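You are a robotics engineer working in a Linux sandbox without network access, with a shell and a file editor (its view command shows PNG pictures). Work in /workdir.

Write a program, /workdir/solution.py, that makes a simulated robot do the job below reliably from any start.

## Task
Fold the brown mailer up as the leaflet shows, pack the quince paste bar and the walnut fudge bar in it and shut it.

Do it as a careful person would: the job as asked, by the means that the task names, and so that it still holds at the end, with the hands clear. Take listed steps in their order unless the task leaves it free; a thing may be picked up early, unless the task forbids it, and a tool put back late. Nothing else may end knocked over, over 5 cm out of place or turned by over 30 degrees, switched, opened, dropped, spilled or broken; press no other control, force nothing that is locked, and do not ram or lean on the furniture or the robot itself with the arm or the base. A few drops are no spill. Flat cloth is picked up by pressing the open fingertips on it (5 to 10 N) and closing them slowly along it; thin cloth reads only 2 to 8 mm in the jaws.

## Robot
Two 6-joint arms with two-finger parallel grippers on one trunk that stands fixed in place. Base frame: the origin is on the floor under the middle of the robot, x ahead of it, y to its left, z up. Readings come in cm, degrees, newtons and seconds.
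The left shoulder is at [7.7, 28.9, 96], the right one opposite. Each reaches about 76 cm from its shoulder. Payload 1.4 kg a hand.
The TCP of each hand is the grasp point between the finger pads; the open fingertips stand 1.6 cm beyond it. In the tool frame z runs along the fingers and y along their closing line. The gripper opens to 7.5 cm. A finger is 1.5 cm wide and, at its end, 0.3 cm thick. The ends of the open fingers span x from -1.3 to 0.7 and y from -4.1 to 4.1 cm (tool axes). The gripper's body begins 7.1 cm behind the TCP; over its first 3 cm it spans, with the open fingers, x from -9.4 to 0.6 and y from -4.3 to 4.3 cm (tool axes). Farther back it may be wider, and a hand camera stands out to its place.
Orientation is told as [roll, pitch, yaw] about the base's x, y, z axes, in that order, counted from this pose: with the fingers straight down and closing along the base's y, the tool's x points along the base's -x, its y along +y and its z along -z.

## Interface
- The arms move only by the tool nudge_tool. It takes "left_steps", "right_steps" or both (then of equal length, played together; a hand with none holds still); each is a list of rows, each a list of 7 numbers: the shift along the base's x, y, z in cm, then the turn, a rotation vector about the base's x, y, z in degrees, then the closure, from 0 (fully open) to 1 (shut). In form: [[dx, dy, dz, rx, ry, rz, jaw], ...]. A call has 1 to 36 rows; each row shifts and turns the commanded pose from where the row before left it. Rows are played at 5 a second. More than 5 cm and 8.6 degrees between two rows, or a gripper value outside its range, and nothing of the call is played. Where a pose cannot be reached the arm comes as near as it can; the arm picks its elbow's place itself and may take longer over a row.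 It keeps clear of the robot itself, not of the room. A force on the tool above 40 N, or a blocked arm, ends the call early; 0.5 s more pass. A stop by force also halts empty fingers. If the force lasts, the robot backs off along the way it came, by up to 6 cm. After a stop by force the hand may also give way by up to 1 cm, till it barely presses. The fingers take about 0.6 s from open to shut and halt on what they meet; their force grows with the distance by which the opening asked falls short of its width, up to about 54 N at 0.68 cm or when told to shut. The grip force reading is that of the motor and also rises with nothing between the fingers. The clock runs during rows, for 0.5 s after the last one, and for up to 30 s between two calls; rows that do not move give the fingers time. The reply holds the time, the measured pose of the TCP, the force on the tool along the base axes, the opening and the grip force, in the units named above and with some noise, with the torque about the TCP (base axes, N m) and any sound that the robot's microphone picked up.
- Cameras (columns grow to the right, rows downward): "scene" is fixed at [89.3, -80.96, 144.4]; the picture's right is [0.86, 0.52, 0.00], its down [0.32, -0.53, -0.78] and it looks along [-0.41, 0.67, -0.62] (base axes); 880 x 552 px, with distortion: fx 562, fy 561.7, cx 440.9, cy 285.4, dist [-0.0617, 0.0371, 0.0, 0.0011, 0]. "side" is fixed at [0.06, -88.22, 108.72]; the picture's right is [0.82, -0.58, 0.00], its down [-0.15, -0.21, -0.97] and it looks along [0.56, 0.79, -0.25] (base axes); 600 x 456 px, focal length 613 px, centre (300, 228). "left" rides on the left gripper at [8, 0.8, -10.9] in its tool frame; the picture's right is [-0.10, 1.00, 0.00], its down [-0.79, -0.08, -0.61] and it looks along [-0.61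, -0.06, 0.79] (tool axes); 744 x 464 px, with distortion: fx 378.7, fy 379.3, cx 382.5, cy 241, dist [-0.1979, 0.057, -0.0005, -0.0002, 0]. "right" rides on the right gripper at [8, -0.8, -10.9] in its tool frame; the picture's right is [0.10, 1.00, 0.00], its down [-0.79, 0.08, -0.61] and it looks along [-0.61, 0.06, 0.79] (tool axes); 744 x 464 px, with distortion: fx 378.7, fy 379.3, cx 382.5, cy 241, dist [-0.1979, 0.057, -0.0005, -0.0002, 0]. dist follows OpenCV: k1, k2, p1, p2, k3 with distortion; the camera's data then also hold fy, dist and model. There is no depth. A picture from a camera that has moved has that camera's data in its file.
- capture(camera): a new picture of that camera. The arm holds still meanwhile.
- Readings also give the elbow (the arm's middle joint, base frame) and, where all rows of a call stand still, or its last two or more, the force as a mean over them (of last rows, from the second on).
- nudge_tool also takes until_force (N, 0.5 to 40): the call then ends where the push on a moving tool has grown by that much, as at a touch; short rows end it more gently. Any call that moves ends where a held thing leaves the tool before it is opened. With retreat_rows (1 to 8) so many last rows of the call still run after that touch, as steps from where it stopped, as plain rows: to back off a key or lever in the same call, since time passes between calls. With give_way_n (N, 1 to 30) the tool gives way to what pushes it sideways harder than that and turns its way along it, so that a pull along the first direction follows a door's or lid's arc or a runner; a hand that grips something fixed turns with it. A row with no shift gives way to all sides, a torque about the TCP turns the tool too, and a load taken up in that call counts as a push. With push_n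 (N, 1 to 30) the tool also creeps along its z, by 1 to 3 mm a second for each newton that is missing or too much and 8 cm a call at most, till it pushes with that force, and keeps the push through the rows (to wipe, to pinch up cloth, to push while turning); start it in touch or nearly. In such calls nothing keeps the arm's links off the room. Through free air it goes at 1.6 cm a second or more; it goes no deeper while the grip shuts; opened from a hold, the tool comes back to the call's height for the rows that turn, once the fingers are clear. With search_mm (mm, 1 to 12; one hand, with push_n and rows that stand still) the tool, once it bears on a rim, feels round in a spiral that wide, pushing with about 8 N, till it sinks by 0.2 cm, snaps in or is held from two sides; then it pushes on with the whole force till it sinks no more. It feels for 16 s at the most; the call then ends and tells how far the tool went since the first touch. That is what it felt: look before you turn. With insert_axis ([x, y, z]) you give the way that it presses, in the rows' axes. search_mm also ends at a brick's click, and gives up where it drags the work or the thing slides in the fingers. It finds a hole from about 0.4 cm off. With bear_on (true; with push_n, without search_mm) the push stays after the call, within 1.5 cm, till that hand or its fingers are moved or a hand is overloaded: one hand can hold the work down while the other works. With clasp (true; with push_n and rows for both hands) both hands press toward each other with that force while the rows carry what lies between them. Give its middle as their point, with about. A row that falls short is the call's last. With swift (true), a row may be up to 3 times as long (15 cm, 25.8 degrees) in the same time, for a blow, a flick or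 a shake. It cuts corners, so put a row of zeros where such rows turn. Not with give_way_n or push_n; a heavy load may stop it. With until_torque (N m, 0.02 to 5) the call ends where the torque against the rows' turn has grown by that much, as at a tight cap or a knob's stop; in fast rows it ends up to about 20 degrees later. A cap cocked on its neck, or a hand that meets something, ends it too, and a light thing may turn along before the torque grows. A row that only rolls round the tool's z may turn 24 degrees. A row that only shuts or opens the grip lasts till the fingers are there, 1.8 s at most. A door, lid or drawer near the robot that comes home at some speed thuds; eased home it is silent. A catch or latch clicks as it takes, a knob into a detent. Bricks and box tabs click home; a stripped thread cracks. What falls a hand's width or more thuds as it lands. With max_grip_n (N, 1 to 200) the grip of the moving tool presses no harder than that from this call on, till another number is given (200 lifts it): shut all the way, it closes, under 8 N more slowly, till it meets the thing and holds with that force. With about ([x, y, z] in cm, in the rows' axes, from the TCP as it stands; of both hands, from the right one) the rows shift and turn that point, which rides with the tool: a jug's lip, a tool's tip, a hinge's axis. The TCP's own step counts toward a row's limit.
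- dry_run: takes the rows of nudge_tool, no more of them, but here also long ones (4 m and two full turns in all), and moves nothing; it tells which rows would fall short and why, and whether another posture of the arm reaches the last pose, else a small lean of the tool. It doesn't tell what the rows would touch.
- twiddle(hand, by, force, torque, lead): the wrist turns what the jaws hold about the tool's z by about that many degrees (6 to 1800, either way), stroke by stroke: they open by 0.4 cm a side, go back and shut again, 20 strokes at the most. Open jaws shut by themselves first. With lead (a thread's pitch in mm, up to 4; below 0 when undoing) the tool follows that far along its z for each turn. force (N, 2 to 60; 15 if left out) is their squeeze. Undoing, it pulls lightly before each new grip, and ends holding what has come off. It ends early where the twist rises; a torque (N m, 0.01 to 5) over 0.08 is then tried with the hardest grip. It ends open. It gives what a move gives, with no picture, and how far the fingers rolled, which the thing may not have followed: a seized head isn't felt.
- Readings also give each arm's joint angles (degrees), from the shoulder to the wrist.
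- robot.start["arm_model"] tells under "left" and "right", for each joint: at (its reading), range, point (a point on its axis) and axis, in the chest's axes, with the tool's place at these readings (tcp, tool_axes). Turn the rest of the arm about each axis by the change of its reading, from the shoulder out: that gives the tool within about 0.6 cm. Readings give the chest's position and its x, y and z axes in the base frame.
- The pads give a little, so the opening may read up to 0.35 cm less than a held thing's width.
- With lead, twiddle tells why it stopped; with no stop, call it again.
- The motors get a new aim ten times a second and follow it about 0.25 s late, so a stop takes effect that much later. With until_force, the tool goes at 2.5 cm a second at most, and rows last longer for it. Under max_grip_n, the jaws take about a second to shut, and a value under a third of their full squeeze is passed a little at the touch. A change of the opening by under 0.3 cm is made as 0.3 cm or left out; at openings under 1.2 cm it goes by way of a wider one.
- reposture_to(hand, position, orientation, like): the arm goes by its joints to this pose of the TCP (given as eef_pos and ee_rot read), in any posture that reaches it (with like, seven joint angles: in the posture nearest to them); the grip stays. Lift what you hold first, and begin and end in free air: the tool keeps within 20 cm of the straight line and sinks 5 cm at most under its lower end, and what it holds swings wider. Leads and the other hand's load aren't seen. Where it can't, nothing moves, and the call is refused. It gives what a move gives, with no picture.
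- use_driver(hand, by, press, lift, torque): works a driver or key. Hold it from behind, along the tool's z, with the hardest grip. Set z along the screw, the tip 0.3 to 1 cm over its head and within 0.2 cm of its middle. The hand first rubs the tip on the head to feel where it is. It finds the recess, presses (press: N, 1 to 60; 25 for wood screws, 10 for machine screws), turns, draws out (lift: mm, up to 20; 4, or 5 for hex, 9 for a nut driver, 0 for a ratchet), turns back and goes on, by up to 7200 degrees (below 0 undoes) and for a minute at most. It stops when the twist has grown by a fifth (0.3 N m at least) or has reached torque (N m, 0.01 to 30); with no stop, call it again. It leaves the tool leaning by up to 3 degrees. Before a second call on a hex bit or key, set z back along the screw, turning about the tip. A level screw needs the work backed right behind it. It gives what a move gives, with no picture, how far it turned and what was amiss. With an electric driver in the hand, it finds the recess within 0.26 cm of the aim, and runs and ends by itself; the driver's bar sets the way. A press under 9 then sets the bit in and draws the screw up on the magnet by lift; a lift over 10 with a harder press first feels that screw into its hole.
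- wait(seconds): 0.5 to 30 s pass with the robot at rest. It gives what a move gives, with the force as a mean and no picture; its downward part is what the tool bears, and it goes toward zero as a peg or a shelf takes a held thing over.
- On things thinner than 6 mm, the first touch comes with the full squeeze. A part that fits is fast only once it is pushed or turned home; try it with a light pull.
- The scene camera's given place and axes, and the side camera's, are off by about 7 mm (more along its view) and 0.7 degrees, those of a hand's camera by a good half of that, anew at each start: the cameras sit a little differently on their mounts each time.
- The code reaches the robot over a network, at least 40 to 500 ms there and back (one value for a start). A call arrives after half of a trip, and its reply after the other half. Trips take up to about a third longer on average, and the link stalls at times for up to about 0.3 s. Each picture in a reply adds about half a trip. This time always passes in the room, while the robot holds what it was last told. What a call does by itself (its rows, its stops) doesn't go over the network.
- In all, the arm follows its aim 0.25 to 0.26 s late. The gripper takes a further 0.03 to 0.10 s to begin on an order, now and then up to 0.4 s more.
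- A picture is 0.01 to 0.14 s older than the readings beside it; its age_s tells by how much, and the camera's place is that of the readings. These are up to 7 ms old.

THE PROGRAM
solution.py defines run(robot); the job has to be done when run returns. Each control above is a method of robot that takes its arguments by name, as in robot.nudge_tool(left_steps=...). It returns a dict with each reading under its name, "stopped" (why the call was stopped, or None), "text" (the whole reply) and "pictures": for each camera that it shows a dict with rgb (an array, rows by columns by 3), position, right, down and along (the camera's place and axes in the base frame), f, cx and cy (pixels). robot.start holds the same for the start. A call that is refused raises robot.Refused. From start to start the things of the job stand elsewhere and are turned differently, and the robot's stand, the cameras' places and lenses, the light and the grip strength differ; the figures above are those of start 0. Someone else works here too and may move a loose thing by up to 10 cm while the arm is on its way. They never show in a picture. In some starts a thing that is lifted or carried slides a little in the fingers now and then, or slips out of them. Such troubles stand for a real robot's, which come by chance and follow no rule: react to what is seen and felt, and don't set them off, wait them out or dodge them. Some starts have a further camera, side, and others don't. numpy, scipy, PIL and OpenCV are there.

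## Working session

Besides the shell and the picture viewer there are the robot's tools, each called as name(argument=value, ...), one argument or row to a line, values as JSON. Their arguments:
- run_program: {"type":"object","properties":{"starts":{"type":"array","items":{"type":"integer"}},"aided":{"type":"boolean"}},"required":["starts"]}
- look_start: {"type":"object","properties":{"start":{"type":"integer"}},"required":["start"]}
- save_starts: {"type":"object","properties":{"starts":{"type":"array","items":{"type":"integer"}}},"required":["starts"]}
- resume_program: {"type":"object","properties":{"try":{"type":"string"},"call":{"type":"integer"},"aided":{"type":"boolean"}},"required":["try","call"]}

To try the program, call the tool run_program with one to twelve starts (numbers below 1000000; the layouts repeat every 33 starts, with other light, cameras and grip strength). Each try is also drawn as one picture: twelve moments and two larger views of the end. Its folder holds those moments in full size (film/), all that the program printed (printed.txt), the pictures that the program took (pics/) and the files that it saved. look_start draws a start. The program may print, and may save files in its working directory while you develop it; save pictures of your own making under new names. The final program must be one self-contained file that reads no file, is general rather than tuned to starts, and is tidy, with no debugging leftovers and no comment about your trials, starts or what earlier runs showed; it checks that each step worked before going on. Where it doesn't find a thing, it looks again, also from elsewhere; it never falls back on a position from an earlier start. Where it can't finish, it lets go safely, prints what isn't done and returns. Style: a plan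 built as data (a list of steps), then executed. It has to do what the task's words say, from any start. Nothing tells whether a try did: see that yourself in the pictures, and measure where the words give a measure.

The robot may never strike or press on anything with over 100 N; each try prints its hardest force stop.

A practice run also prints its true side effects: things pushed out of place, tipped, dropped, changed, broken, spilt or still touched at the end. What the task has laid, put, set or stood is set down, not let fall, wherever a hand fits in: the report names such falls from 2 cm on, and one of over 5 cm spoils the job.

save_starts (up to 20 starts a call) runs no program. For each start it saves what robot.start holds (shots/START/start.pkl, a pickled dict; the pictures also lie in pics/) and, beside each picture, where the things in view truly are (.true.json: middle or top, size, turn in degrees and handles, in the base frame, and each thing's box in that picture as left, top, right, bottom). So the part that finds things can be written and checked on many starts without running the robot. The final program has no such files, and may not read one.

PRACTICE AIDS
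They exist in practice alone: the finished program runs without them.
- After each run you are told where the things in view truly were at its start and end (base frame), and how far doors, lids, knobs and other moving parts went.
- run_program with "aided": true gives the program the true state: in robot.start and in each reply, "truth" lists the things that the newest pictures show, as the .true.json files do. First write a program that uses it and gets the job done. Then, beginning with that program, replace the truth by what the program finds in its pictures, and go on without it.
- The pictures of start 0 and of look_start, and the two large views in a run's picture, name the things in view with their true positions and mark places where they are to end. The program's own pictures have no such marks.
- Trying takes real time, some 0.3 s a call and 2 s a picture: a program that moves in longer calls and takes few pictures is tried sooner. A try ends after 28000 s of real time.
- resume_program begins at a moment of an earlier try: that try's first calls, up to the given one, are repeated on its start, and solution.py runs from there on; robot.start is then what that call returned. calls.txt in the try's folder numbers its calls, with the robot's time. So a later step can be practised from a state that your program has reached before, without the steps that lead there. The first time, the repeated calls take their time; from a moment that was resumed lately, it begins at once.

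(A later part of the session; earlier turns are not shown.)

```bash
cd /workdir && ls && wc -l src/*.py
```

```text
__pycache__
dev
pics
runs
shots
solution.py
src
start0
view
   92 src/10_base.py
   93 src/20_mailer.py
  149 src/30_arm.py
  347 src/40_sight.py
  199 src/50_body.py
   44 src/55_looking.py
  477 src/60_skills.py
  183 src/65_bars.py
  112 src/70_lid.py
   85 src/80_plan.py
 1781 total
```

```bash
cd /workdir && cat src/10_base.py src/20_mailer.py src/30_arm.py
```

```text
"""Fold the brown mailer, pack the two bars in it and shut it.

Lengths are in cm, angles in degrees, forces in N. The mailer's own axes are u (to its right), v (toward its lid)
and z (up from the table). A filter fits a hinged model of the mailer to its outline in the pictures and learns
the errors of the arms and cameras along with it. PLAN, at the end, lists the steps and the check on each.
"""
from contextlib import suppress
from copy import copy
from dataclasses import dataclass, field, replace
from functools import partial
from itertools import product
from typing import Callable

import cv2
import numpy as np
from scipy.ndimage import map_coordinates
from scipy.spatial.transform import Rotation

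TABLE = 74.0
HANDS = ("left", "right")
SIDE = {"left": -1, "right": 1}
OTHER = {"left": "right", "right": "left"}
UP = np.array([0.0, 0.0, 1.0])


class Trouble(Exception):
    """A step did not go as it should."""


class OutOfReach(Trouble):
    """A move was not begun, because a hand cannot follow it."""


# ---------------------------------------------------------------- geometry

def vec(*values):
    return np.array(values, float)


def unit(vector):
    return vector / (np.linalg.norm(vector, axis=-1, keepdims=True) + 1e-12)


def sin(degrees):
    return np.sin(np.radians(degrees))


def cos(degrees):
    return np.cos(np.radians(degrees))


def turn(vector):
    return cv2.Rodrigues(np.radians(np.asarray(vector, float)))[0]


def turn_between(first, second):
    return Rotation.from_matrix(second @ first.T).as_rotvec(degrees=True)


def pose(position, axes):
    matrix = np.eye(4)
    matrix[:3, :3], matrix[:3, 3] = axes, position
    return matrix


def swing(pivot, vector):
    """The motion that turns about a point."""
    axes = turn(vector)
    return pose(pivot - axes @ pivot, axes)


def shifted(error):
    """The motion by a shift and a turn, given as six numbers."""
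    return pose(error[:3], turn(error[3:6]))


def carry(matrix, points):
    return np.asarray(points, float) @ matrix[:3, :3].T + matrix[:3, 3]


def squared(axes):
    left, _, right = np.linalg.svd(np.asarray(axes, float))
    return left @ right


def wrap(degrees):
    return (degrees + 180) % 360 - 180


def fill(mask, pixels):
    cv2.fillPoly(mask, [np.round(pixels * 4).astype(np.int32)], 1, shift=2)


# ---------------------------------------------------------------- the mailer

BOARD = 0.3
CREASE_STIFFNESS = 0.028        # N cm per degree, for each cm of crease


def both_halves(half):
    return half + [(-u, v) for u, v in reversed(half)]


@dataclass
class Panel:
    """A piece of the flat blank, hinged to its parent along u or v; `out` points away from the hinge."""
    parent: str
    hinge: float
    out: tuple
    corners: list

    def __post_init__(self):
        self.out = vec(*self.out, 0)
        self.axis = np.cross(self.out, UP)
        self.pivot = self.out * self.hinge + UP * BOARD / 2
        corners = np.array([(u, v, BOARD / 2) for u, v in self.corners])
        if np.cross(corners, np.roll(corners, -1, 0))[:, 2].sum() < 0:
            corners = corners[::-1]
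        outward = corners @ self.out
        self.reach = outward.max() - self.hinge
        self.stiffness = CREASE_STIFFNESS * np.ptp(corners[outward < outward.min() + 0.01] @ self.axis)
        rim, along = [], []
        for a, b in zip(corners, np.roll(corners, -1, 0)):
            count = max(1, round(np.linalg.norm(b - a) / 0.45))
            rim += [a + (b - a) * (i + 0.5) / count for i in range(count)]
            along += [unit(b - a)] * count
        self.rim, self.along = np.array(rim), np.array(along)
        self.shape = np.zeros((600, 600), np.uint8)
        fill(self.shape, 10 * corners[:, :2] + 300)

    def hides(self, eyes, points):
        """Whether the panel lies between eyes and points, both given as if the blank lay flat."""
        near, far = eyes[..., 2:] - BOARD / 2, points[..., 2:] - BOARD / 2
        crossing = points + (eyes - points) * far / (far - near)
        column, row = np.moveaxis(np.clip(10 * crossing[..., :2] + 300, 0, 599).astype(int), -1, 0)
        return ((near * far < 0) & (abs(far) > 0.2))[..., 0] & (self.shape[row, column] > 0)


def blank():
    panels = {
        "floor": Panel(None, 0, (0, 1), both_halves([(9.32, -5.65), (9.32, 5.65)])),
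        "front wall": Panel("floor", 5.65, (0, -1), both_halves(
            [(0.3, -10.75), (0.85, -11.15), (1.07, -11.78), (9, -11.78), (9, -5.65)])),
        "back wall": Panel("floor", 5.65, (0, 1), both_halves([(9, 5.65), (9, 11.76)])),
        "lid": Panel("back wall", 11.76, (0, 1), both_halves([(8.22, 11.76), (8.22, 22.7)])),
        "tuck flap": Panel("lid", 22.7, (0, 1), both_halves(
            [(7.72, 22.7), (7.72, 26.2), (7.44, 27.2), (6.7, 27.93), (5.72, 28.22)])),
    }
    ear = [(9, 5.97), (13.9, 5.97), (14.2, 6.25), (14.2, 10.03), (11.75, 11.39), (9, 11.59)]
    inner = [(16.1, 5.39), (22, 5.1), (22, 4.05), (22.27, 3.85), (22.27, 2.1), (22, 1.9)]
    wing = [(8.22, 12), (9.4, 12.36), (10.6, 13.1), (12.05, 14.72), (13.38, 16.75), (13.38, 20.3), (8.22, 22.1)]
    for side, s in SIDE.items():
        for name, parent, hinge, corners in (
                ("front ear", "front wall", 9, [(u, -v) for u, v in ear]),
                ("back ear", "back wall", 9, ear),
                ("outer wall", "floor", 9.32, [(9.32, -5.8), (15.42, -5.8), (15.42, 5.8), (9.32, 5.8)]),
                ("wall top", f"{side} outer wall", 15.42, [(15.42, -5.42), (16.1, -5.4), (16.1, 5.4), (15.42, 5.42)]),
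                ("inner wall", f"{side} wall top", 16.1, inner + [(u, -v) for u, v in reversed(inner)]),
                ("wing", "lid", 8.22, wing)):
            panels[f"{side} {name}"] = Panel(parent, hinge, (s, 0), [(s * u, v) for u, v in corners])
    return panels


PANELS = blank()
CREASES = list(PANELS)[1:]


def panel_poses(place, angles):
    """Where each panel is carried to, for the mailer at (x, y, yaw) with these crease angles."""
    poses = {"floor": pose((place[0], place[1], TABLE), turn(UP * place[2]))}
    for name, angle in zip(CREASES, angles):
        panel = PANELS[name]
        poses[name] = poses[panel.parent] @ swing(panel.pivot, panel.axis * angle)
    return poses


def hangs_on(name):
    """The creases between the floor and this panel."""
    return [] if name == "floor" else [name] + hangs_on(PANELS[name].parent)


def is_card(point):
    """Whether a point of the flat blank's plane lies on the blank or close by it."""
    return any(cv2.pointPolygonTest(panel.rim[:, :2].astype(np.float32), tuple(point[:2]), True) > -0.8
               for panel in PANELS.values())

# ---------------------------------------------------------------- the arms

TIP = vec(0, 0, 1.6)
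CAMERA = vec(8, 0, -10.9)
FULL_OPENING = 7.5
FINGERS_DOWN = np.diag([-1.0, 1.0, -1.0])
JOINTS = [0, 1, 3, 4, 5, 6]
STIFFNESS = vec(80, 80, 80, 10, 10, 10)             # N m per radian
STRENGTH = vec(11.5, 11.5, 11.5, 2.8, 2.8, 2.8)     # N m
FLEX = 0.07                                         # the links' share in a joint's give, which its reading misses
FRICTION = vec(0.25, 0.6, 0.55, 0.5, 0.35, 0.3)     # degrees by which a joint trails its command
BALL = unit(np.array(list(product((-1, 0, 1), repeat=3)), float))
# An arm's flaws: joint offsets, its foot's shift and turn, its camera's shift and turn.
FLAW_SPREAD = vec(1.5, 1.5, 1.5, 3, 3, 3, 1, 0.7, 0.5, 0.4, 0.4, 0.4, 0.3, 0.3, 0.3, 0.4, 0.4, 0.4)


def block(xs, ys, zs):
    return np.array(list(product(xs, ys, zs)), float)


def hand_parts(opening):
    """The fingers, the gripper's body, the wrist and the camera, each given by its corners in the tool's axes."""
    blade = [(0.7, 0, 1.6), (0.7, 0.3, 1.6), (-0.7, 0, 1.6), (-0.7, 0.3, 1.6), (-4.5, 0, -2), (-4.5, 1.2, -2)]
    finger = np.vstack([blade, block((0.9, -9), (0, 2.5), (-4.7, -6.5))]) + (0, opening / 2, 0)
    return [finger, finger * (1, -1, 1), block((0.9, -9.4), (-4.5, 4.5), (-6, -9)),
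            block((-1.3, -7.3), (-3, 3), (-9, -24)), block((-1, 10), (-1.8, 1.8), (-9.5, -13.5))]


class Arm:
    """One arm: its kinematics, its last readings and its last command."""

    def __init__(self, name, start):
        model, chest = start["arm_model"][name], np.array(start["chest position"])
        self.name = name
        self.zero = np.array(model["at"])[JOINTS]
        self.limits = np.array(model["range"])[JOINTS].T
        self.points = np.array(model["point"])[JOINTS] + chest
        self.axes = unit(np.array(model["axis"])[JOINTS])
        self.tool = pose(np.array(model["tcp"]) + chest, squared(np.array(model["tool_axes"]).T))
        self.flaws, self.asked = np.zeros(len(FLAW_SPREAD)), np.array(start[f"{name}_joint angles"])[JOINTS]
        self.read(start)
        self.jaw = round(1 - self.opening / FULL_OPENING, 2)
        self.take_as_commanded()
        self.adrift = False

    def read(self, reply):
        tilt = Rotation.from_euler("xyz", reply[f"{self.name}_ee_rot"], degrees=True).as_matrix()
        joints = np.array(reply[f"{self.name}_joint angles"])[JOINTS]
        self.joints = joints - FLEX * (self.asked - joints)
        self.flex = self.chain(self.joints)[0] @ np.linalg.inv(self.chain(joints)[0])
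        self.reading = self.flex @ pose(reply[f"{self.name}_eef_pos"], tilt @ FINGERS_DOWN)
        self.opening = reply[f"{self.name}_width"]
        self.force = np.array(reply[f"{self.name}_ft_force"])

    def take_as_commanded(self):
        self.command, self.goal, self.asked, self.lead = self.reading, self.joints, self.joints, np.zeros(6)
        self.aim = Aim(self.tip(), self.true_pose()[:3, :3], self.jaw)

    def chain(self, joints):
        """The tool's pose, and a point on each joint's axis with that axis."""
        motion, points, axes = np.eye(4), [], []
        for point, axis, angle in zip(self.points, self.axes, joints - self.zero):
            points.append(motion[:3, :3] @ point + motion[:3, 3])
            axes.append(motion[:3, :3] @ axis)
            motion = motion @ swing(point, axis * angle)
        return motion @ self.tool, np.array(points), np.array(axes)

    def foot(self, flaws):
        return pose(flaws[6:9], np.eye(3)) @ swing(self.points[0], flaws[9:12])

    def correction(self, joints, flaws):
        """The motion from where the tool is read to where it is."""
        return self.foot(flaws) @ self.chain(joints + flaws[:6])[0] @ np.linalg.inv(self.chain(joints)[0])

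    def true_pose(self):
        return self.correction(self.joints, self.flaws) @ self.reading

    def tip(self, at=TIP):
        return carry(self.true_pose(), at)

    def parts(self, whole):
        """Points on the hand's convex parts and, for the whole arm, on its links."""
        shares, tool = np.linspace(0, 1, 6)[:, None, None, None], self.true_pose()
        parts = [carry(tool, (part[:, None] * shares + part * (1 - shares)).reshape(-1, 3))
                 for part in hand_parts(self.opening)]
        points = self.chain(self.joints + self.flaws[:6])[1]
        links = [(np.linspace(a, b, 4)[:, None] + 4.8 * BALL).reshape(-1, 3) for a, b in zip(points[:4], points[1:])]
        return parts + links if whole else parts[:3]

    def solve(self, target, joints):
        """The joint readings that bring the tool truly to a pose, and by how far they miss it."""
        target = np.linalg.inv(self.foot(self.flaws)) @ target
        for _ in range(40):
            tool, points, axes = self.chain(joints + self.flaws[:6])
            gap = np.r_[target[:3, 3] - tool[:3, 3], 20 * np.radians(turn_between(tool[:3, :3], target[:3, :3]))]
            if np.linalg.norm(gap) < 0.005:
                break
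            slope = np.vstack([np.cross(axes, tool[:3, 3] - points).T, 20 * axes.T])
            step = np.degrees(np.linalg.solve(slope.T @ slope + 0.5 * np.eye(6), slope.T @ gap))
            joints = np.clip(joints + step * min(1, 20 / abs(step).max()), self.limits[0] + 1, self.limits[1] - 1)
        return joints, np.linalg.norm(gap)

    def posture(self, aim):
        """Like solve, but from an easy posture that faces the aim."""
        x, y, _ = carry(aim.pose(), (0, 0, -18)) - self.points[0]
        easy = vec(self.zero[0], 15, 85, 50, 90, 0)
        now = self.chain(easy)[0][:3, 3] - self.points[0]
        easy[0] += self.axes[0, 2] * np.degrees(np.arctan2(y, x) - np.arctan2(now[1], now[0]))
        for share in (1 / 3, 2 / 3, 1):
            tool = self.chain(easy + self.flaws[:6])[0]
            easy, miss = self.solve(Aim(carry(tool, TIP), tool[:3, :3], 0).toward(aim, share).pose(), easy)
        return easy, miss

    def command_for(self, aim):
        """The joint angles to ask for, to take the arm on to an aim: they lead it by its friction and give."""
        goal, miss = self.solve(aim.pose(), self.goal)
        if miss > 1:
            raise OutOfReach(f"the {self.name} hand cannot reach {np.round(aim.point, 1)}")
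        self.lead = np.clip(self.lead + 2 * (goal - self.goal), -FRICTION, FRICTION)
        self.goal = goal
        tool, points, axes = self.chain(goal)
        torque = np.cross(axes, carry(tool, aim.at) - points) @ aim.force / 100
        torque /= max(1, abs(torque / STRENGTH).max())
        return goal + self.lead + (1 + FLEX) * np.degrees(torque / STIFFNESS)


@dataclass
class Aim:
    """Where a point of the tool is to be, how the tool stands, the jaws' closure and the push at that point."""
    point: np.ndarray
    axes: np.ndarray
    jaw: float
    force: np.ndarray = field(default_factory=lambda: np.zeros(3))
    at: np.ndarray = field(default_factory=TIP.copy)

    def pose(self):
        return pose(self.point - self.axes @ self.at, self.axes)

    def toward(self, other, share):
        def mix(a, b):
            return a + (b - a) * share
        return Aim(mix(carry(self.pose(), other.at), other.point),
                   turn(turn_between(self.axes, other.axes) * share) @ self.axes,
                   mix(self.jaw, other.jaw), mix(self.force, other.force), other.at)

    def moved(self, shift, force=(0, 0, 0)):
        return replace(self, point=self.point + shift, force=vec(*force))
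```

```bash
cd /workdir && cat src/40_sight.py
```

```text
# ---------------------------------------------------------------- seeing

# How a colour differs from the table's: the rise of its warmth, and the rise and fall of its greenness.
COLOURS = {"brown": ((0, 0.4), (-0.15, -0.09, 0.09, 0.15)),
           "red": ((0.3, 0.6), (-3, -2, -0.3, -0.2)),
           "yellow": ((0.3, 0.55), (0.07, 0.12, 2, 3))}


class Picture:
    """A picture with its camera's lens and place, what the arms hide in it, and its colours."""

    def __init__(self, camera, shot, belief):
        self.camera = camera
        self.reading = pose(shot["position"], squared(np.stack([shot["right"], shot["down"], shot["along"]], 1)))
        if camera in HANDS:
            self.arm = copy(belief.arms[camera])
            self.reading = self.arm.flex @ self.reading
        self.focal = vec(shot["f"], shot.get("fy", shot["f"]))
        self.centre = vec(shot["cx"], shot["cy"])
        self.dist = np.asarray(shot.get("dist", np.zeros(5)), float)
        self.smooth = cv2.GaussianBlur(shot["rgb"].astype(np.float32), (0, 0), 0.8)
        self.place = belief.camera_place(self, belief.state)
        self.hidden = self.covered([part for arm in belief.arms.values() for part in arm.parts(arm.name != camera)], 13)
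        red, green, blue = np.moveaxis(np.log(self.smooth / self.table_colour() + 0.02), -1, 0)
        self.warmth, self.greenness = red - blue, green - (red + blue) / 2
        self.card = self.likeness("brown")
        self.shade = np.where(self.hidden, np.nan, np.log(self.smooth.sum(2) + 30))

    def project(self, points, place=None):
        place = self.place if place is None else place
        seen = (points - place[:3, 3]) @ place[:3, :3]
        flat = np.clip(seen[..., :2] / np.maximum(seen[..., 2:], 0.5), -3, 3)
        x, y = flat[..., 0], flat[..., 1]
        k1, k2, p1, p2 = self.dist[:4]
        r2 = np.minimum(x * x + y * y, 3)
        radial = 1 + k1 * r2 + k2 * r2 * r2
        return np.stack([x * radial + 2 * p1 * x * y + p2 * (r2 + 2 * x * x),
                         y * radial + p1 * (r2 + 2 * y * y) + 2 * p2 * x * y], -1) * self.focal + self.centre

    def covered(self, solids, margin=1):
        """The pixels behind convex solids, each given by points on it."""
        mask = np.zeros(self.smooth.shape[:2], np.uint8)
        for points in solids:
            points = points[(points - self.place[:3, 3]) @ self.place[:3, 2] > 2]
            if len(points) > 2:
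                fill(mask, cv2.convexHull(self.project(points).astype(np.float32)))
        return cv2.dilate(mask, np.ones((margin, margin), np.uint8))

    def outline(self, poses):
        """The pixels behind the mailer."""
        mask = np.zeros(self.smooth.shape[:2], np.uint8)
        for name, face in product(PANELS, (-1, 1)):
            fill(mask, self.project(carry(poses[name], PANELS[name].rim + UP * face * BOARD / 2)))
        return mask

    def table_colour(self):
        pixels = self.project(np.mgrid[22:66:1.5, -55:55:1.5, TABLE:TABLE + 1].reshape(3, -1).T)
        pixels = pixels[sample(self.hidden, pixels, 1) == 0].astype(int)
        colours = self.smooth[pixels[:, 1], pixels[:, 0]] + 1
        warmth = np.log(colours[:, 0] / colours[:, 2])
        plain = (abs(warmth) < 0.33) & (colours.mean(1) > 50) & (colours.max(1) < 250)
        if plain.sum() < 10:
            return vec(150, 150, 150)
        grey = colours[plain & (warmth < np.percentile(warmth[plain], 20) + 0.1)]
        return np.median(grey / grey.mean(1, keepdims=True), 0) * 150

    def likeness(self, colour):
        """How much each pixel has this colour, from 0 to 1; not a number where the arms hide it."""
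        warm, green = COLOURS[colour]
        like = np.interp(self.warmth, warm, (0, 1)) * np.interp(self.greenness, green, (0, 1, 1, 0))
        return np.where(self.hidden, np.nan, like).astype(np.float32)


def sample(image, pixels, outside=0.0, order=1):
    return map_coordinates(image, [pixels[..., 1], pixels[..., 0]], order=order, cval=outside, output=np.float32)


def search(views, middle, span, steps, rounds):
    """The place (x, y, yaw) at which a thing best matches its colour, and how well, from 0 to 1.

    Each view is a picture, its likeness to the colour, points that should have the colour and points that should not.
    """
    def match(places):
        total, seen = np.zeros((2, len(places))), np.zeros((2, len(places)))
        spin, shift = np.exp(1j * np.radians(places[:, 2:])), places[:, :1] + 1j * places[:, 1:2]
        for picture, like, *groups in views:
            for i, points in enumerate(groups):
                flat = (points[:, 0] + 1j * points[:, 1]) * spin + shift
                world = np.stack([flat.real, flat.imag, np.broadcast_to(TABLE + points[:, 2], flat.shape)], -1)
                values = sample(like, picture.project(world), np.nan, 0)
                total[i] += np.nansum(values - 0.5, 1) / len(points)
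                seen[i] += np.isfinite(values).mean(1)
        return total[0] / (seen[0] + 0.15) - total[1] / (seen[1] + 0.15)

    def grid(span, steps):
        return np.array(list(product(*[step * np.arange(-(half // step), half // step + 1)
                                       for half, step in zip(span, steps)])))

    places, steps = middle + grid(span, steps), vec(*steps)
    for _ in range(rounds):
        scores = np.concatenate([match(part) for part in np.array_split(places, 1 + len(places) // 2000)])
        order, steps = np.argsort(-scores), steps / 2
        best = places[order[0]], scores[order[0]]
        places = np.unique((places[order[:12], None] + grid(steps * 1.01, steps)).reshape(-1, 3), axis=0)
    return best


class Belief:
    """What is known, and how well, of the arms' flaws, the scene camera, the mailer's place and its creases."""
    FLAWS = {"left": slice(0, 18), "right": slice(18, 36)}
    SCENE, PLACE, ANGLES = slice(36, 42), slice(42, 45), slice(45, 61)
    JITTER = {"left": slice(61, 67), "right": slice(67, 73), "scene": slice(73, 79)}

    def __init__(self, arms):
        self.arms = arms
        spread = np.r_[FLAW_SPREAD, FLAW_SPREAD, [0.8] * 6, [2, 2, 3], [0.2] * len(CREASES), [0.1] * 18]
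        self.state, self.doubt = np.zeros(len(spread)), np.diag(spread ** 2)
        self.jitter = 1.0
        self.loose = []             # the creases that may have moved unnoticed

    @property
    def place(self):
        return self.state[self.PLACE]

    def index(self, crease):
        return self.ANGLES.start + CREASES.index(crease)

    def angle(self, crease):
        return self.state[self.index(crease)]

    def spread(self, crease):
        return self.doubt[self.index(crease), self.index(crease)] ** 0.5

    def poses(self, state=None):
        state = self.state if state is None else state
        return panel_poses(state[self.PLACE], state[self.ANGLES])

    def reset(self, where, values, spread):
        """Forget some of the state and put a guess in its stead."""
        self.state[where] = values
        self.doubt[where, :] = self.doubt[:, where] = 0
        index = np.arange(len(self.state))[where]
        self.doubt[index, index] = np.square(spread)

    def guess(self, crease, angle, spread):
        self.reset(self.index(crease), angle, spread)

    def fix(self, crease, angle):
        self.guess(crease, angle, 0.3)
        self.loose = [name for name in self.loose if name != crease]

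    def loosen(self, shift, yaw):
        """Allow for the mailer's having moved, and its bent creases."""
        self.doubt[self.PLACE, self.PLACE] += np.diag(vec(shift, shift, yaw) ** 2)
        for crease in self.loose:
            self.doubt[self.index(crease), self.index(crease)] += 2 * (abs(self.angle(crease)) > 5)

    def settle(self):
        """Stop learning the errors of the arms and cameras, which the flat blank shows best."""
        self.reset(slice(0, 42), self.state[:42].copy(), 0.001)
        self.jitter, self.loose = 2.0, [crease for crease in CREASES if "top" not in crease]

    def camera_place(self, picture, state):
        jitter = shifted(state[self.JITTER[picture.camera]])
        if picture.camera not in HANDS:
            return picture.reading @ shifted(state[self.SCENE]) @ jitter
        flaws = state[self.FLAWS[picture.camera]]
        return picture.arm.correction(picture.arm.joints, flaws) @ picture.reading @ shifted(flaws[12:]) @ jitter

    def camera_slope(self, picture, state):
        """How the camera shifts and turns with each number of the state."""
        slope, numbers = np.zeros((6, len(state))), np.arange(len(state))
        here = self.camera_place(picture, state)
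        for i in np.r_[numbers[self.FLAWS.get(picture.camera, self.SCENE)], numbers[self.JITTER[picture.camera]]]:
            there = self.camera_place(picture, state + 0.1 * (numbers == i))
            slope[:, i] = 10 * np.r_[there[:3, 3] - here[:3, 3], np.radians(turn_between(here[:3, :3], there[:3, :3]))]
        return slope

    def find(self, pictures, span, steps):
        """Search around the believed place for the mailer as it is now folded."""
        poses, views = self.poses(), []
        to_floor = np.linalg.inv(poses["floor"])
        inner, outer = (np.vstack([carry(poses[name], (panel.rim + np.cross(panel.along, UP) * gap)[1::4])
                                   for name, panel in PANELS.items() if panel.reach > 2]) for gap in (-1.3, 1.6))
        flat = abs(self.state[self.ANGLES]).max() < 10
        for picture in pictures:
            free = np.array([not is_card(point) for point in carry(to_floor, outer)]) if flat \
                else sample(picture.outline(poses), picture.project(outer)) == 0
            views.append((picture, picture.card, carry(to_floor, inner[::2]), carry(to_floor, outer[free])))
        self.reset(self.PLACE, search(views, self.place, span, steps, 4)[0], (1, 1, 3))

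    def edge_slopes(self, picture, camera_slope, poses, points, owners, normals):
        """By how many pixels each edge point moves outward with each number of the state."""
        pixels = picture.project(points)
        pull = np.stack([((picture.project(points + 0.01 * axis) - pixels) * normals).sum(1) * 100
                         for axis in np.eye(3)], 1)
        slopes = -np.c_[pull, np.cross(points - picture.place[:3, 3], pull)] @ camera_slope
        slopes[:, self.PLACE] = np.c_[pull[:, :2], np.radians(np.cross(points - poses["floor"][:3, 3], pull)[:, 2])]
        for name in set(owners):
            own = owners == name
            for crease in hangs_on(name):
                pivot, axis = carry(poses[crease], PANELS[crease].pivot), poses[crease][:3, :3] @ PANELS[crease].axis
                slopes[own, self.index(crease)] = np.radians(np.cross(points[own] - pivot, pull[own]) @ axis)
        return slopes

    def fit(self, pictures):
        """Fit the state to the mailer's outline. Gives it with its doubt, and how many edge points are seen and met."""
        for camera, where in self.JITTER.items():
            self.reset(where, 0, self.jitter * (0.2 if camera == "scene" else 1) * np.repeat((0.07, 0.12), 3))
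        state, sure = self.state.copy(), np.linalg.inv(self.doubt)
        views = [(picture, self.camera_slope(picture, state)) for picture in pictures]
        for reach in (48, 32, 20, 12, 8, 5, 4, 3):
            poses, edges = self.poses(state), []
            for picture, camera_slope in views:
                picture.place = self.camera_place(picture, state)
                points, owners, pixels, normals = silhouette(picture, poses)
                slopes = self.edge_slopes(picture, camera_slope, poses, points, owners, normals)
                leeway = np.minimum(reach, 3 + 3 * np.sqrt(((slopes @ self.doubt) * slopes).sum(1)))
                edges.append((slopes, *find_edges(picture.card, pixels, normals, leeway)))
            slopes, offsets, clear, found = map(np.concatenate, zip(*edges))
            start = state.copy()
            for softness in np.geomspace(max(1, reach / 2), max(0.8, reach / 10), 6):
                misses = offsets - slopes @ (state - start)
                weights = found / (1 + (misses / softness) ** 2) / max(2, reach / 4) ** 2
                evidence = (slopes.T * weights) @ slopes
                state = start + np.linalg.solve(sure + evidence,
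                                                slopes.T @ (weights * offsets) + sure @ (self.state - start))
        return state, np.linalg.inv(sure + evidence), clear.sum(), (found & (abs(misses) < 2)).sum()

    def scanned(self, pictures, state):
        """A copy of this belief, with each crease tried at all its angles and set where its edges are clearly seen."""
        trial, state, angles = copy(self), state.copy(), np.arange(-48, 150, 2.0)
        trial.state, trial.doubt = self.state.copy(), self.doubt.copy()
        for crease in self.loose:
            poses, index = self.poses(state), self.index(crease)
            scores = sum(edge_scores(picture, poses, crease, angles - state[index]) for picture in pictures)
            surprise = (angles - self.angle(crease)) / max(2, self.spread(crease))
            best = np.argmax(scores - np.minimum(surprise ** 2 / 2, 8))
            if scores[best] > 4 and (self.spread(crease) > 2.5 or abs(surprise[best]) > 4):
                trial.guess(crease, angles[best], 2.5)
                state[index] = angles[best]
        return trial

    def learn(self, pictures):
        """Take up what the pictures show, if the mailer's outline is met in them."""
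        state, doubt, seen, met = self.fit(pictures)
        if self.loose and met > 0.3 * seen:
            state, doubt, seen, met = self.scanned(pictures, state).fit(pictures)
        if met < max(50, 0.6 * seen):
            return False
        self.accept(state, doubt)
        return True

    def accept(self, state, doubt):
        self.state, self.doubt = state, (doubt + doubt.T) / 2
        for name, arm in self.arms.items():
            arm.flaws = state[self.FLAWS[name]].copy()

    def see_fingertips(self, picture):
        """Learn how a hand's camera sits on its mount from where it shows the two fingertips."""
        mount = np.arange(len(self.state))[self.FLAWS[picture.camera]][12:]
        for side in (-1, 1):
            corner = carry(picture.arm.reading, (0.62, side * (picture.arm.opening / 2 + 0.1), 1.58))
            expected = picture.project(corner, picture.reading @ shifted(self.state[mount]))
            seen = find_fingertip(picture, expected)
            if seen is None:
                continue
            slopes = np.zeros((2, len(self.state)))
            for i, change in zip(mount, 0.1 * np.eye(6)):
                moved = picture.project(corner, picture.reading @ shifted(self.state[mount] + change))
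                slopes[:, i] = 10 * (moved - expected)
            doubt = slopes @ self.doubt @ slopes.T + 2.5 ** 2 * np.eye(2)
            if (seen - expected) @ np.linalg.solve(doubt, seen - expected) < 12:
                gain = self.doubt @ slopes.T @ np.linalg.inv(doubt)
                self.accept(self.state + gain @ (seen - expected), self.doubt - gain @ slopes @ self.doubt)


def silhouette(picture, poses):
    """The mailer's edges that stand against the background: points, panels, pixels and outward normals."""
    points, owners, alongs, outs = [], [], [], []
    for (name, panel), face in product(PANELS.items(), (-1, 1)):
        axes, rim = poses[name][:3, :3], carry(poses[name], panel.rim + UP * face * BOARD / 2)
        out, sight = np.cross(panel.along, UP) @ axes.T, rim - picture.place[:3, 3]
        keep = ((sight * out).sum(1) * (sight @ axes[:, 2] * face) < 0) & (sight @ picture.place[:3, 2] > 3)
        points.append(rim[keep])
        owners += [name] * keep.sum()
        alongs.append(panel.along[keep] @ axes.T)
        outs.append(out[keep] + axes[:, 2] * face)
    points, alongs, outs = np.vstack(points), np.vstack(alongs), np.vstack(outs)
    pixels = picture.project(points)
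    normals = unit(picture.project(points + 0.05 * alongs) - pixels) @ [[0, 1], [-1, 0]]
    normals *= np.sign(((picture.project(points + 0.05 * outs) - pixels) * normals).sum(1, keepdims=True))
    free = sample(picture.outline(poses), pixels[:, None] + normals[:, None] * [[2.5], [4.5]], 1).max(1) < 0.5
    return points[free], np.array(owners)[free], pixels[free], normals[free]


def edge_scores(picture, poses, crease, turns):
    """For each further turn of a crease, how well the edges that it carries are seen, against card or background."""
    moving = [name for name in PANELS if crease in hangs_on(name)]
    pivot, axis = carry(poses[crease], PANELS[crease].pivot), poses[crease][:3, :3] @ PANELS[crease].axis
    spins = np.array([turn(axis * angle) for angle in turns])
    rims = np.concatenate([carry(poses[name], (panel.rim + np.array([0, 0.9, 0])[:, None, None] * panel.along
                                               - np.array([0, 0, 0.8])[:, None, None] * np.cross(panel.along, UP))[:, ::2])
                           for name, panel in PANELS.items() if name in moving], 1)
    points, ahead, within = (rims[:, None] - pivot) @ spins.swapaxes(1, 2) + pivot
    eye, hidden = picture.place[:3, 3], False
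    for name, panel in PANELS.items():
        eyes, seen = (((eye - pivot) @ spins + pivot)[:, None], rims[0]) if name in moving else (eye, points)
        hidden = hidden | panel.hides(carry(np.linalg.inv(poses[name]), eyes), carry(np.linalg.inv(poses[name]), seen))
    pixels = picture.project(points)
    along = picture.project(ahead) - pixels
    across = pixels + np.arange(-3, 4)[:, None, None, None] * (unit(along) @ [[0, 1], [-1, 0]])
    shade, card = sample(picture.shade, across, np.nan), sample(picture.card, across, np.nan)
    step = np.maximum(abs(shade[2:] - shade[:-2]) / 0.15 * np.minimum(1, 1.5 * card.max(0)), abs(card[2:] - card[:-2]) / 0.35)
    edge = (np.minimum(step, 1) * vec(0.6, 0.9, 1, 0.9, 0.6)[:, None, None]).max(0)
    bare = sample(picture.card, picture.project(within), np.nan) < 0.25
    return np.nansum((edge - 0.35 - 0.5 * bare) * np.minimum(1, np.linalg.norm(along, axis=-1) / 6) * ~hidden, 1)


def find_edges(card, pixels, normals, leeway):
    """Along each normal, the offset of the likeliest step from card to background; whether in view; whether found."""
    reach = int(leeway.max(initial=1)) + 5
    steps = np.arange(-reach, reach + 1)
    line = sample(card, pixels[:, None] + steps[:, None] * normals[:, None], np.nan)
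    drop = (line[:, :-6] + line[:, 1:-5] + line[:, 2:-4] - line[:, 4:-2] - line[:, 5:-1] - line[:, 6:]) / 3
    steps, rows = steps[3:-3], np.arange(len(pixels))
    clear = np.isfinite(drop[:, reach - 3])
    drop = np.nan_to_num(drop)
    best = np.argmax(drop * np.clip(1 - 0.4 * (steps / leeway[:, None]) ** 2, 0, 1), 1).clip(1, len(steps) - 2)
    before, peak, after = drop[rows, best - 1], drop[rows, best], drop[rows, best + 1]
    offsets = steps[best] + np.clip(0.5 * (before - after) / np.minimum(before - 2 * peak + after, -1e-3), -1, 1)
    return offsets, clear, (peak > 0.35) & (abs(offsets) <= leeway)


def find_fingertip(picture, expected):
    """The top of the dark finger near a pixel, or None."""
    x, y = (expected - 25).astype(int)
    patch = picture.smooth[y:y + 60, x:x + 51].max(2)
    dark, behind = np.percentile(patch[50:], 15), np.percentile(patch[:8], 20)
    _, labels = cv2.connectedComponents((patch < (dark + behind) / 2).astype(np.uint8))
    rows, columns = np.nonzero(labels == np.bincount(labels[-1][labels[-1] > 0], minlength=2).argmax())
    if behind < dark + 35 or not len(rows) or rows.min() == 0 or np.ptp(columns[rows <= rows.min() + 3]) > 12:
        return None
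    return vec(x + columns[rows <= rows.min() + 2].mean(), y + rows.min() - 0.5)
```

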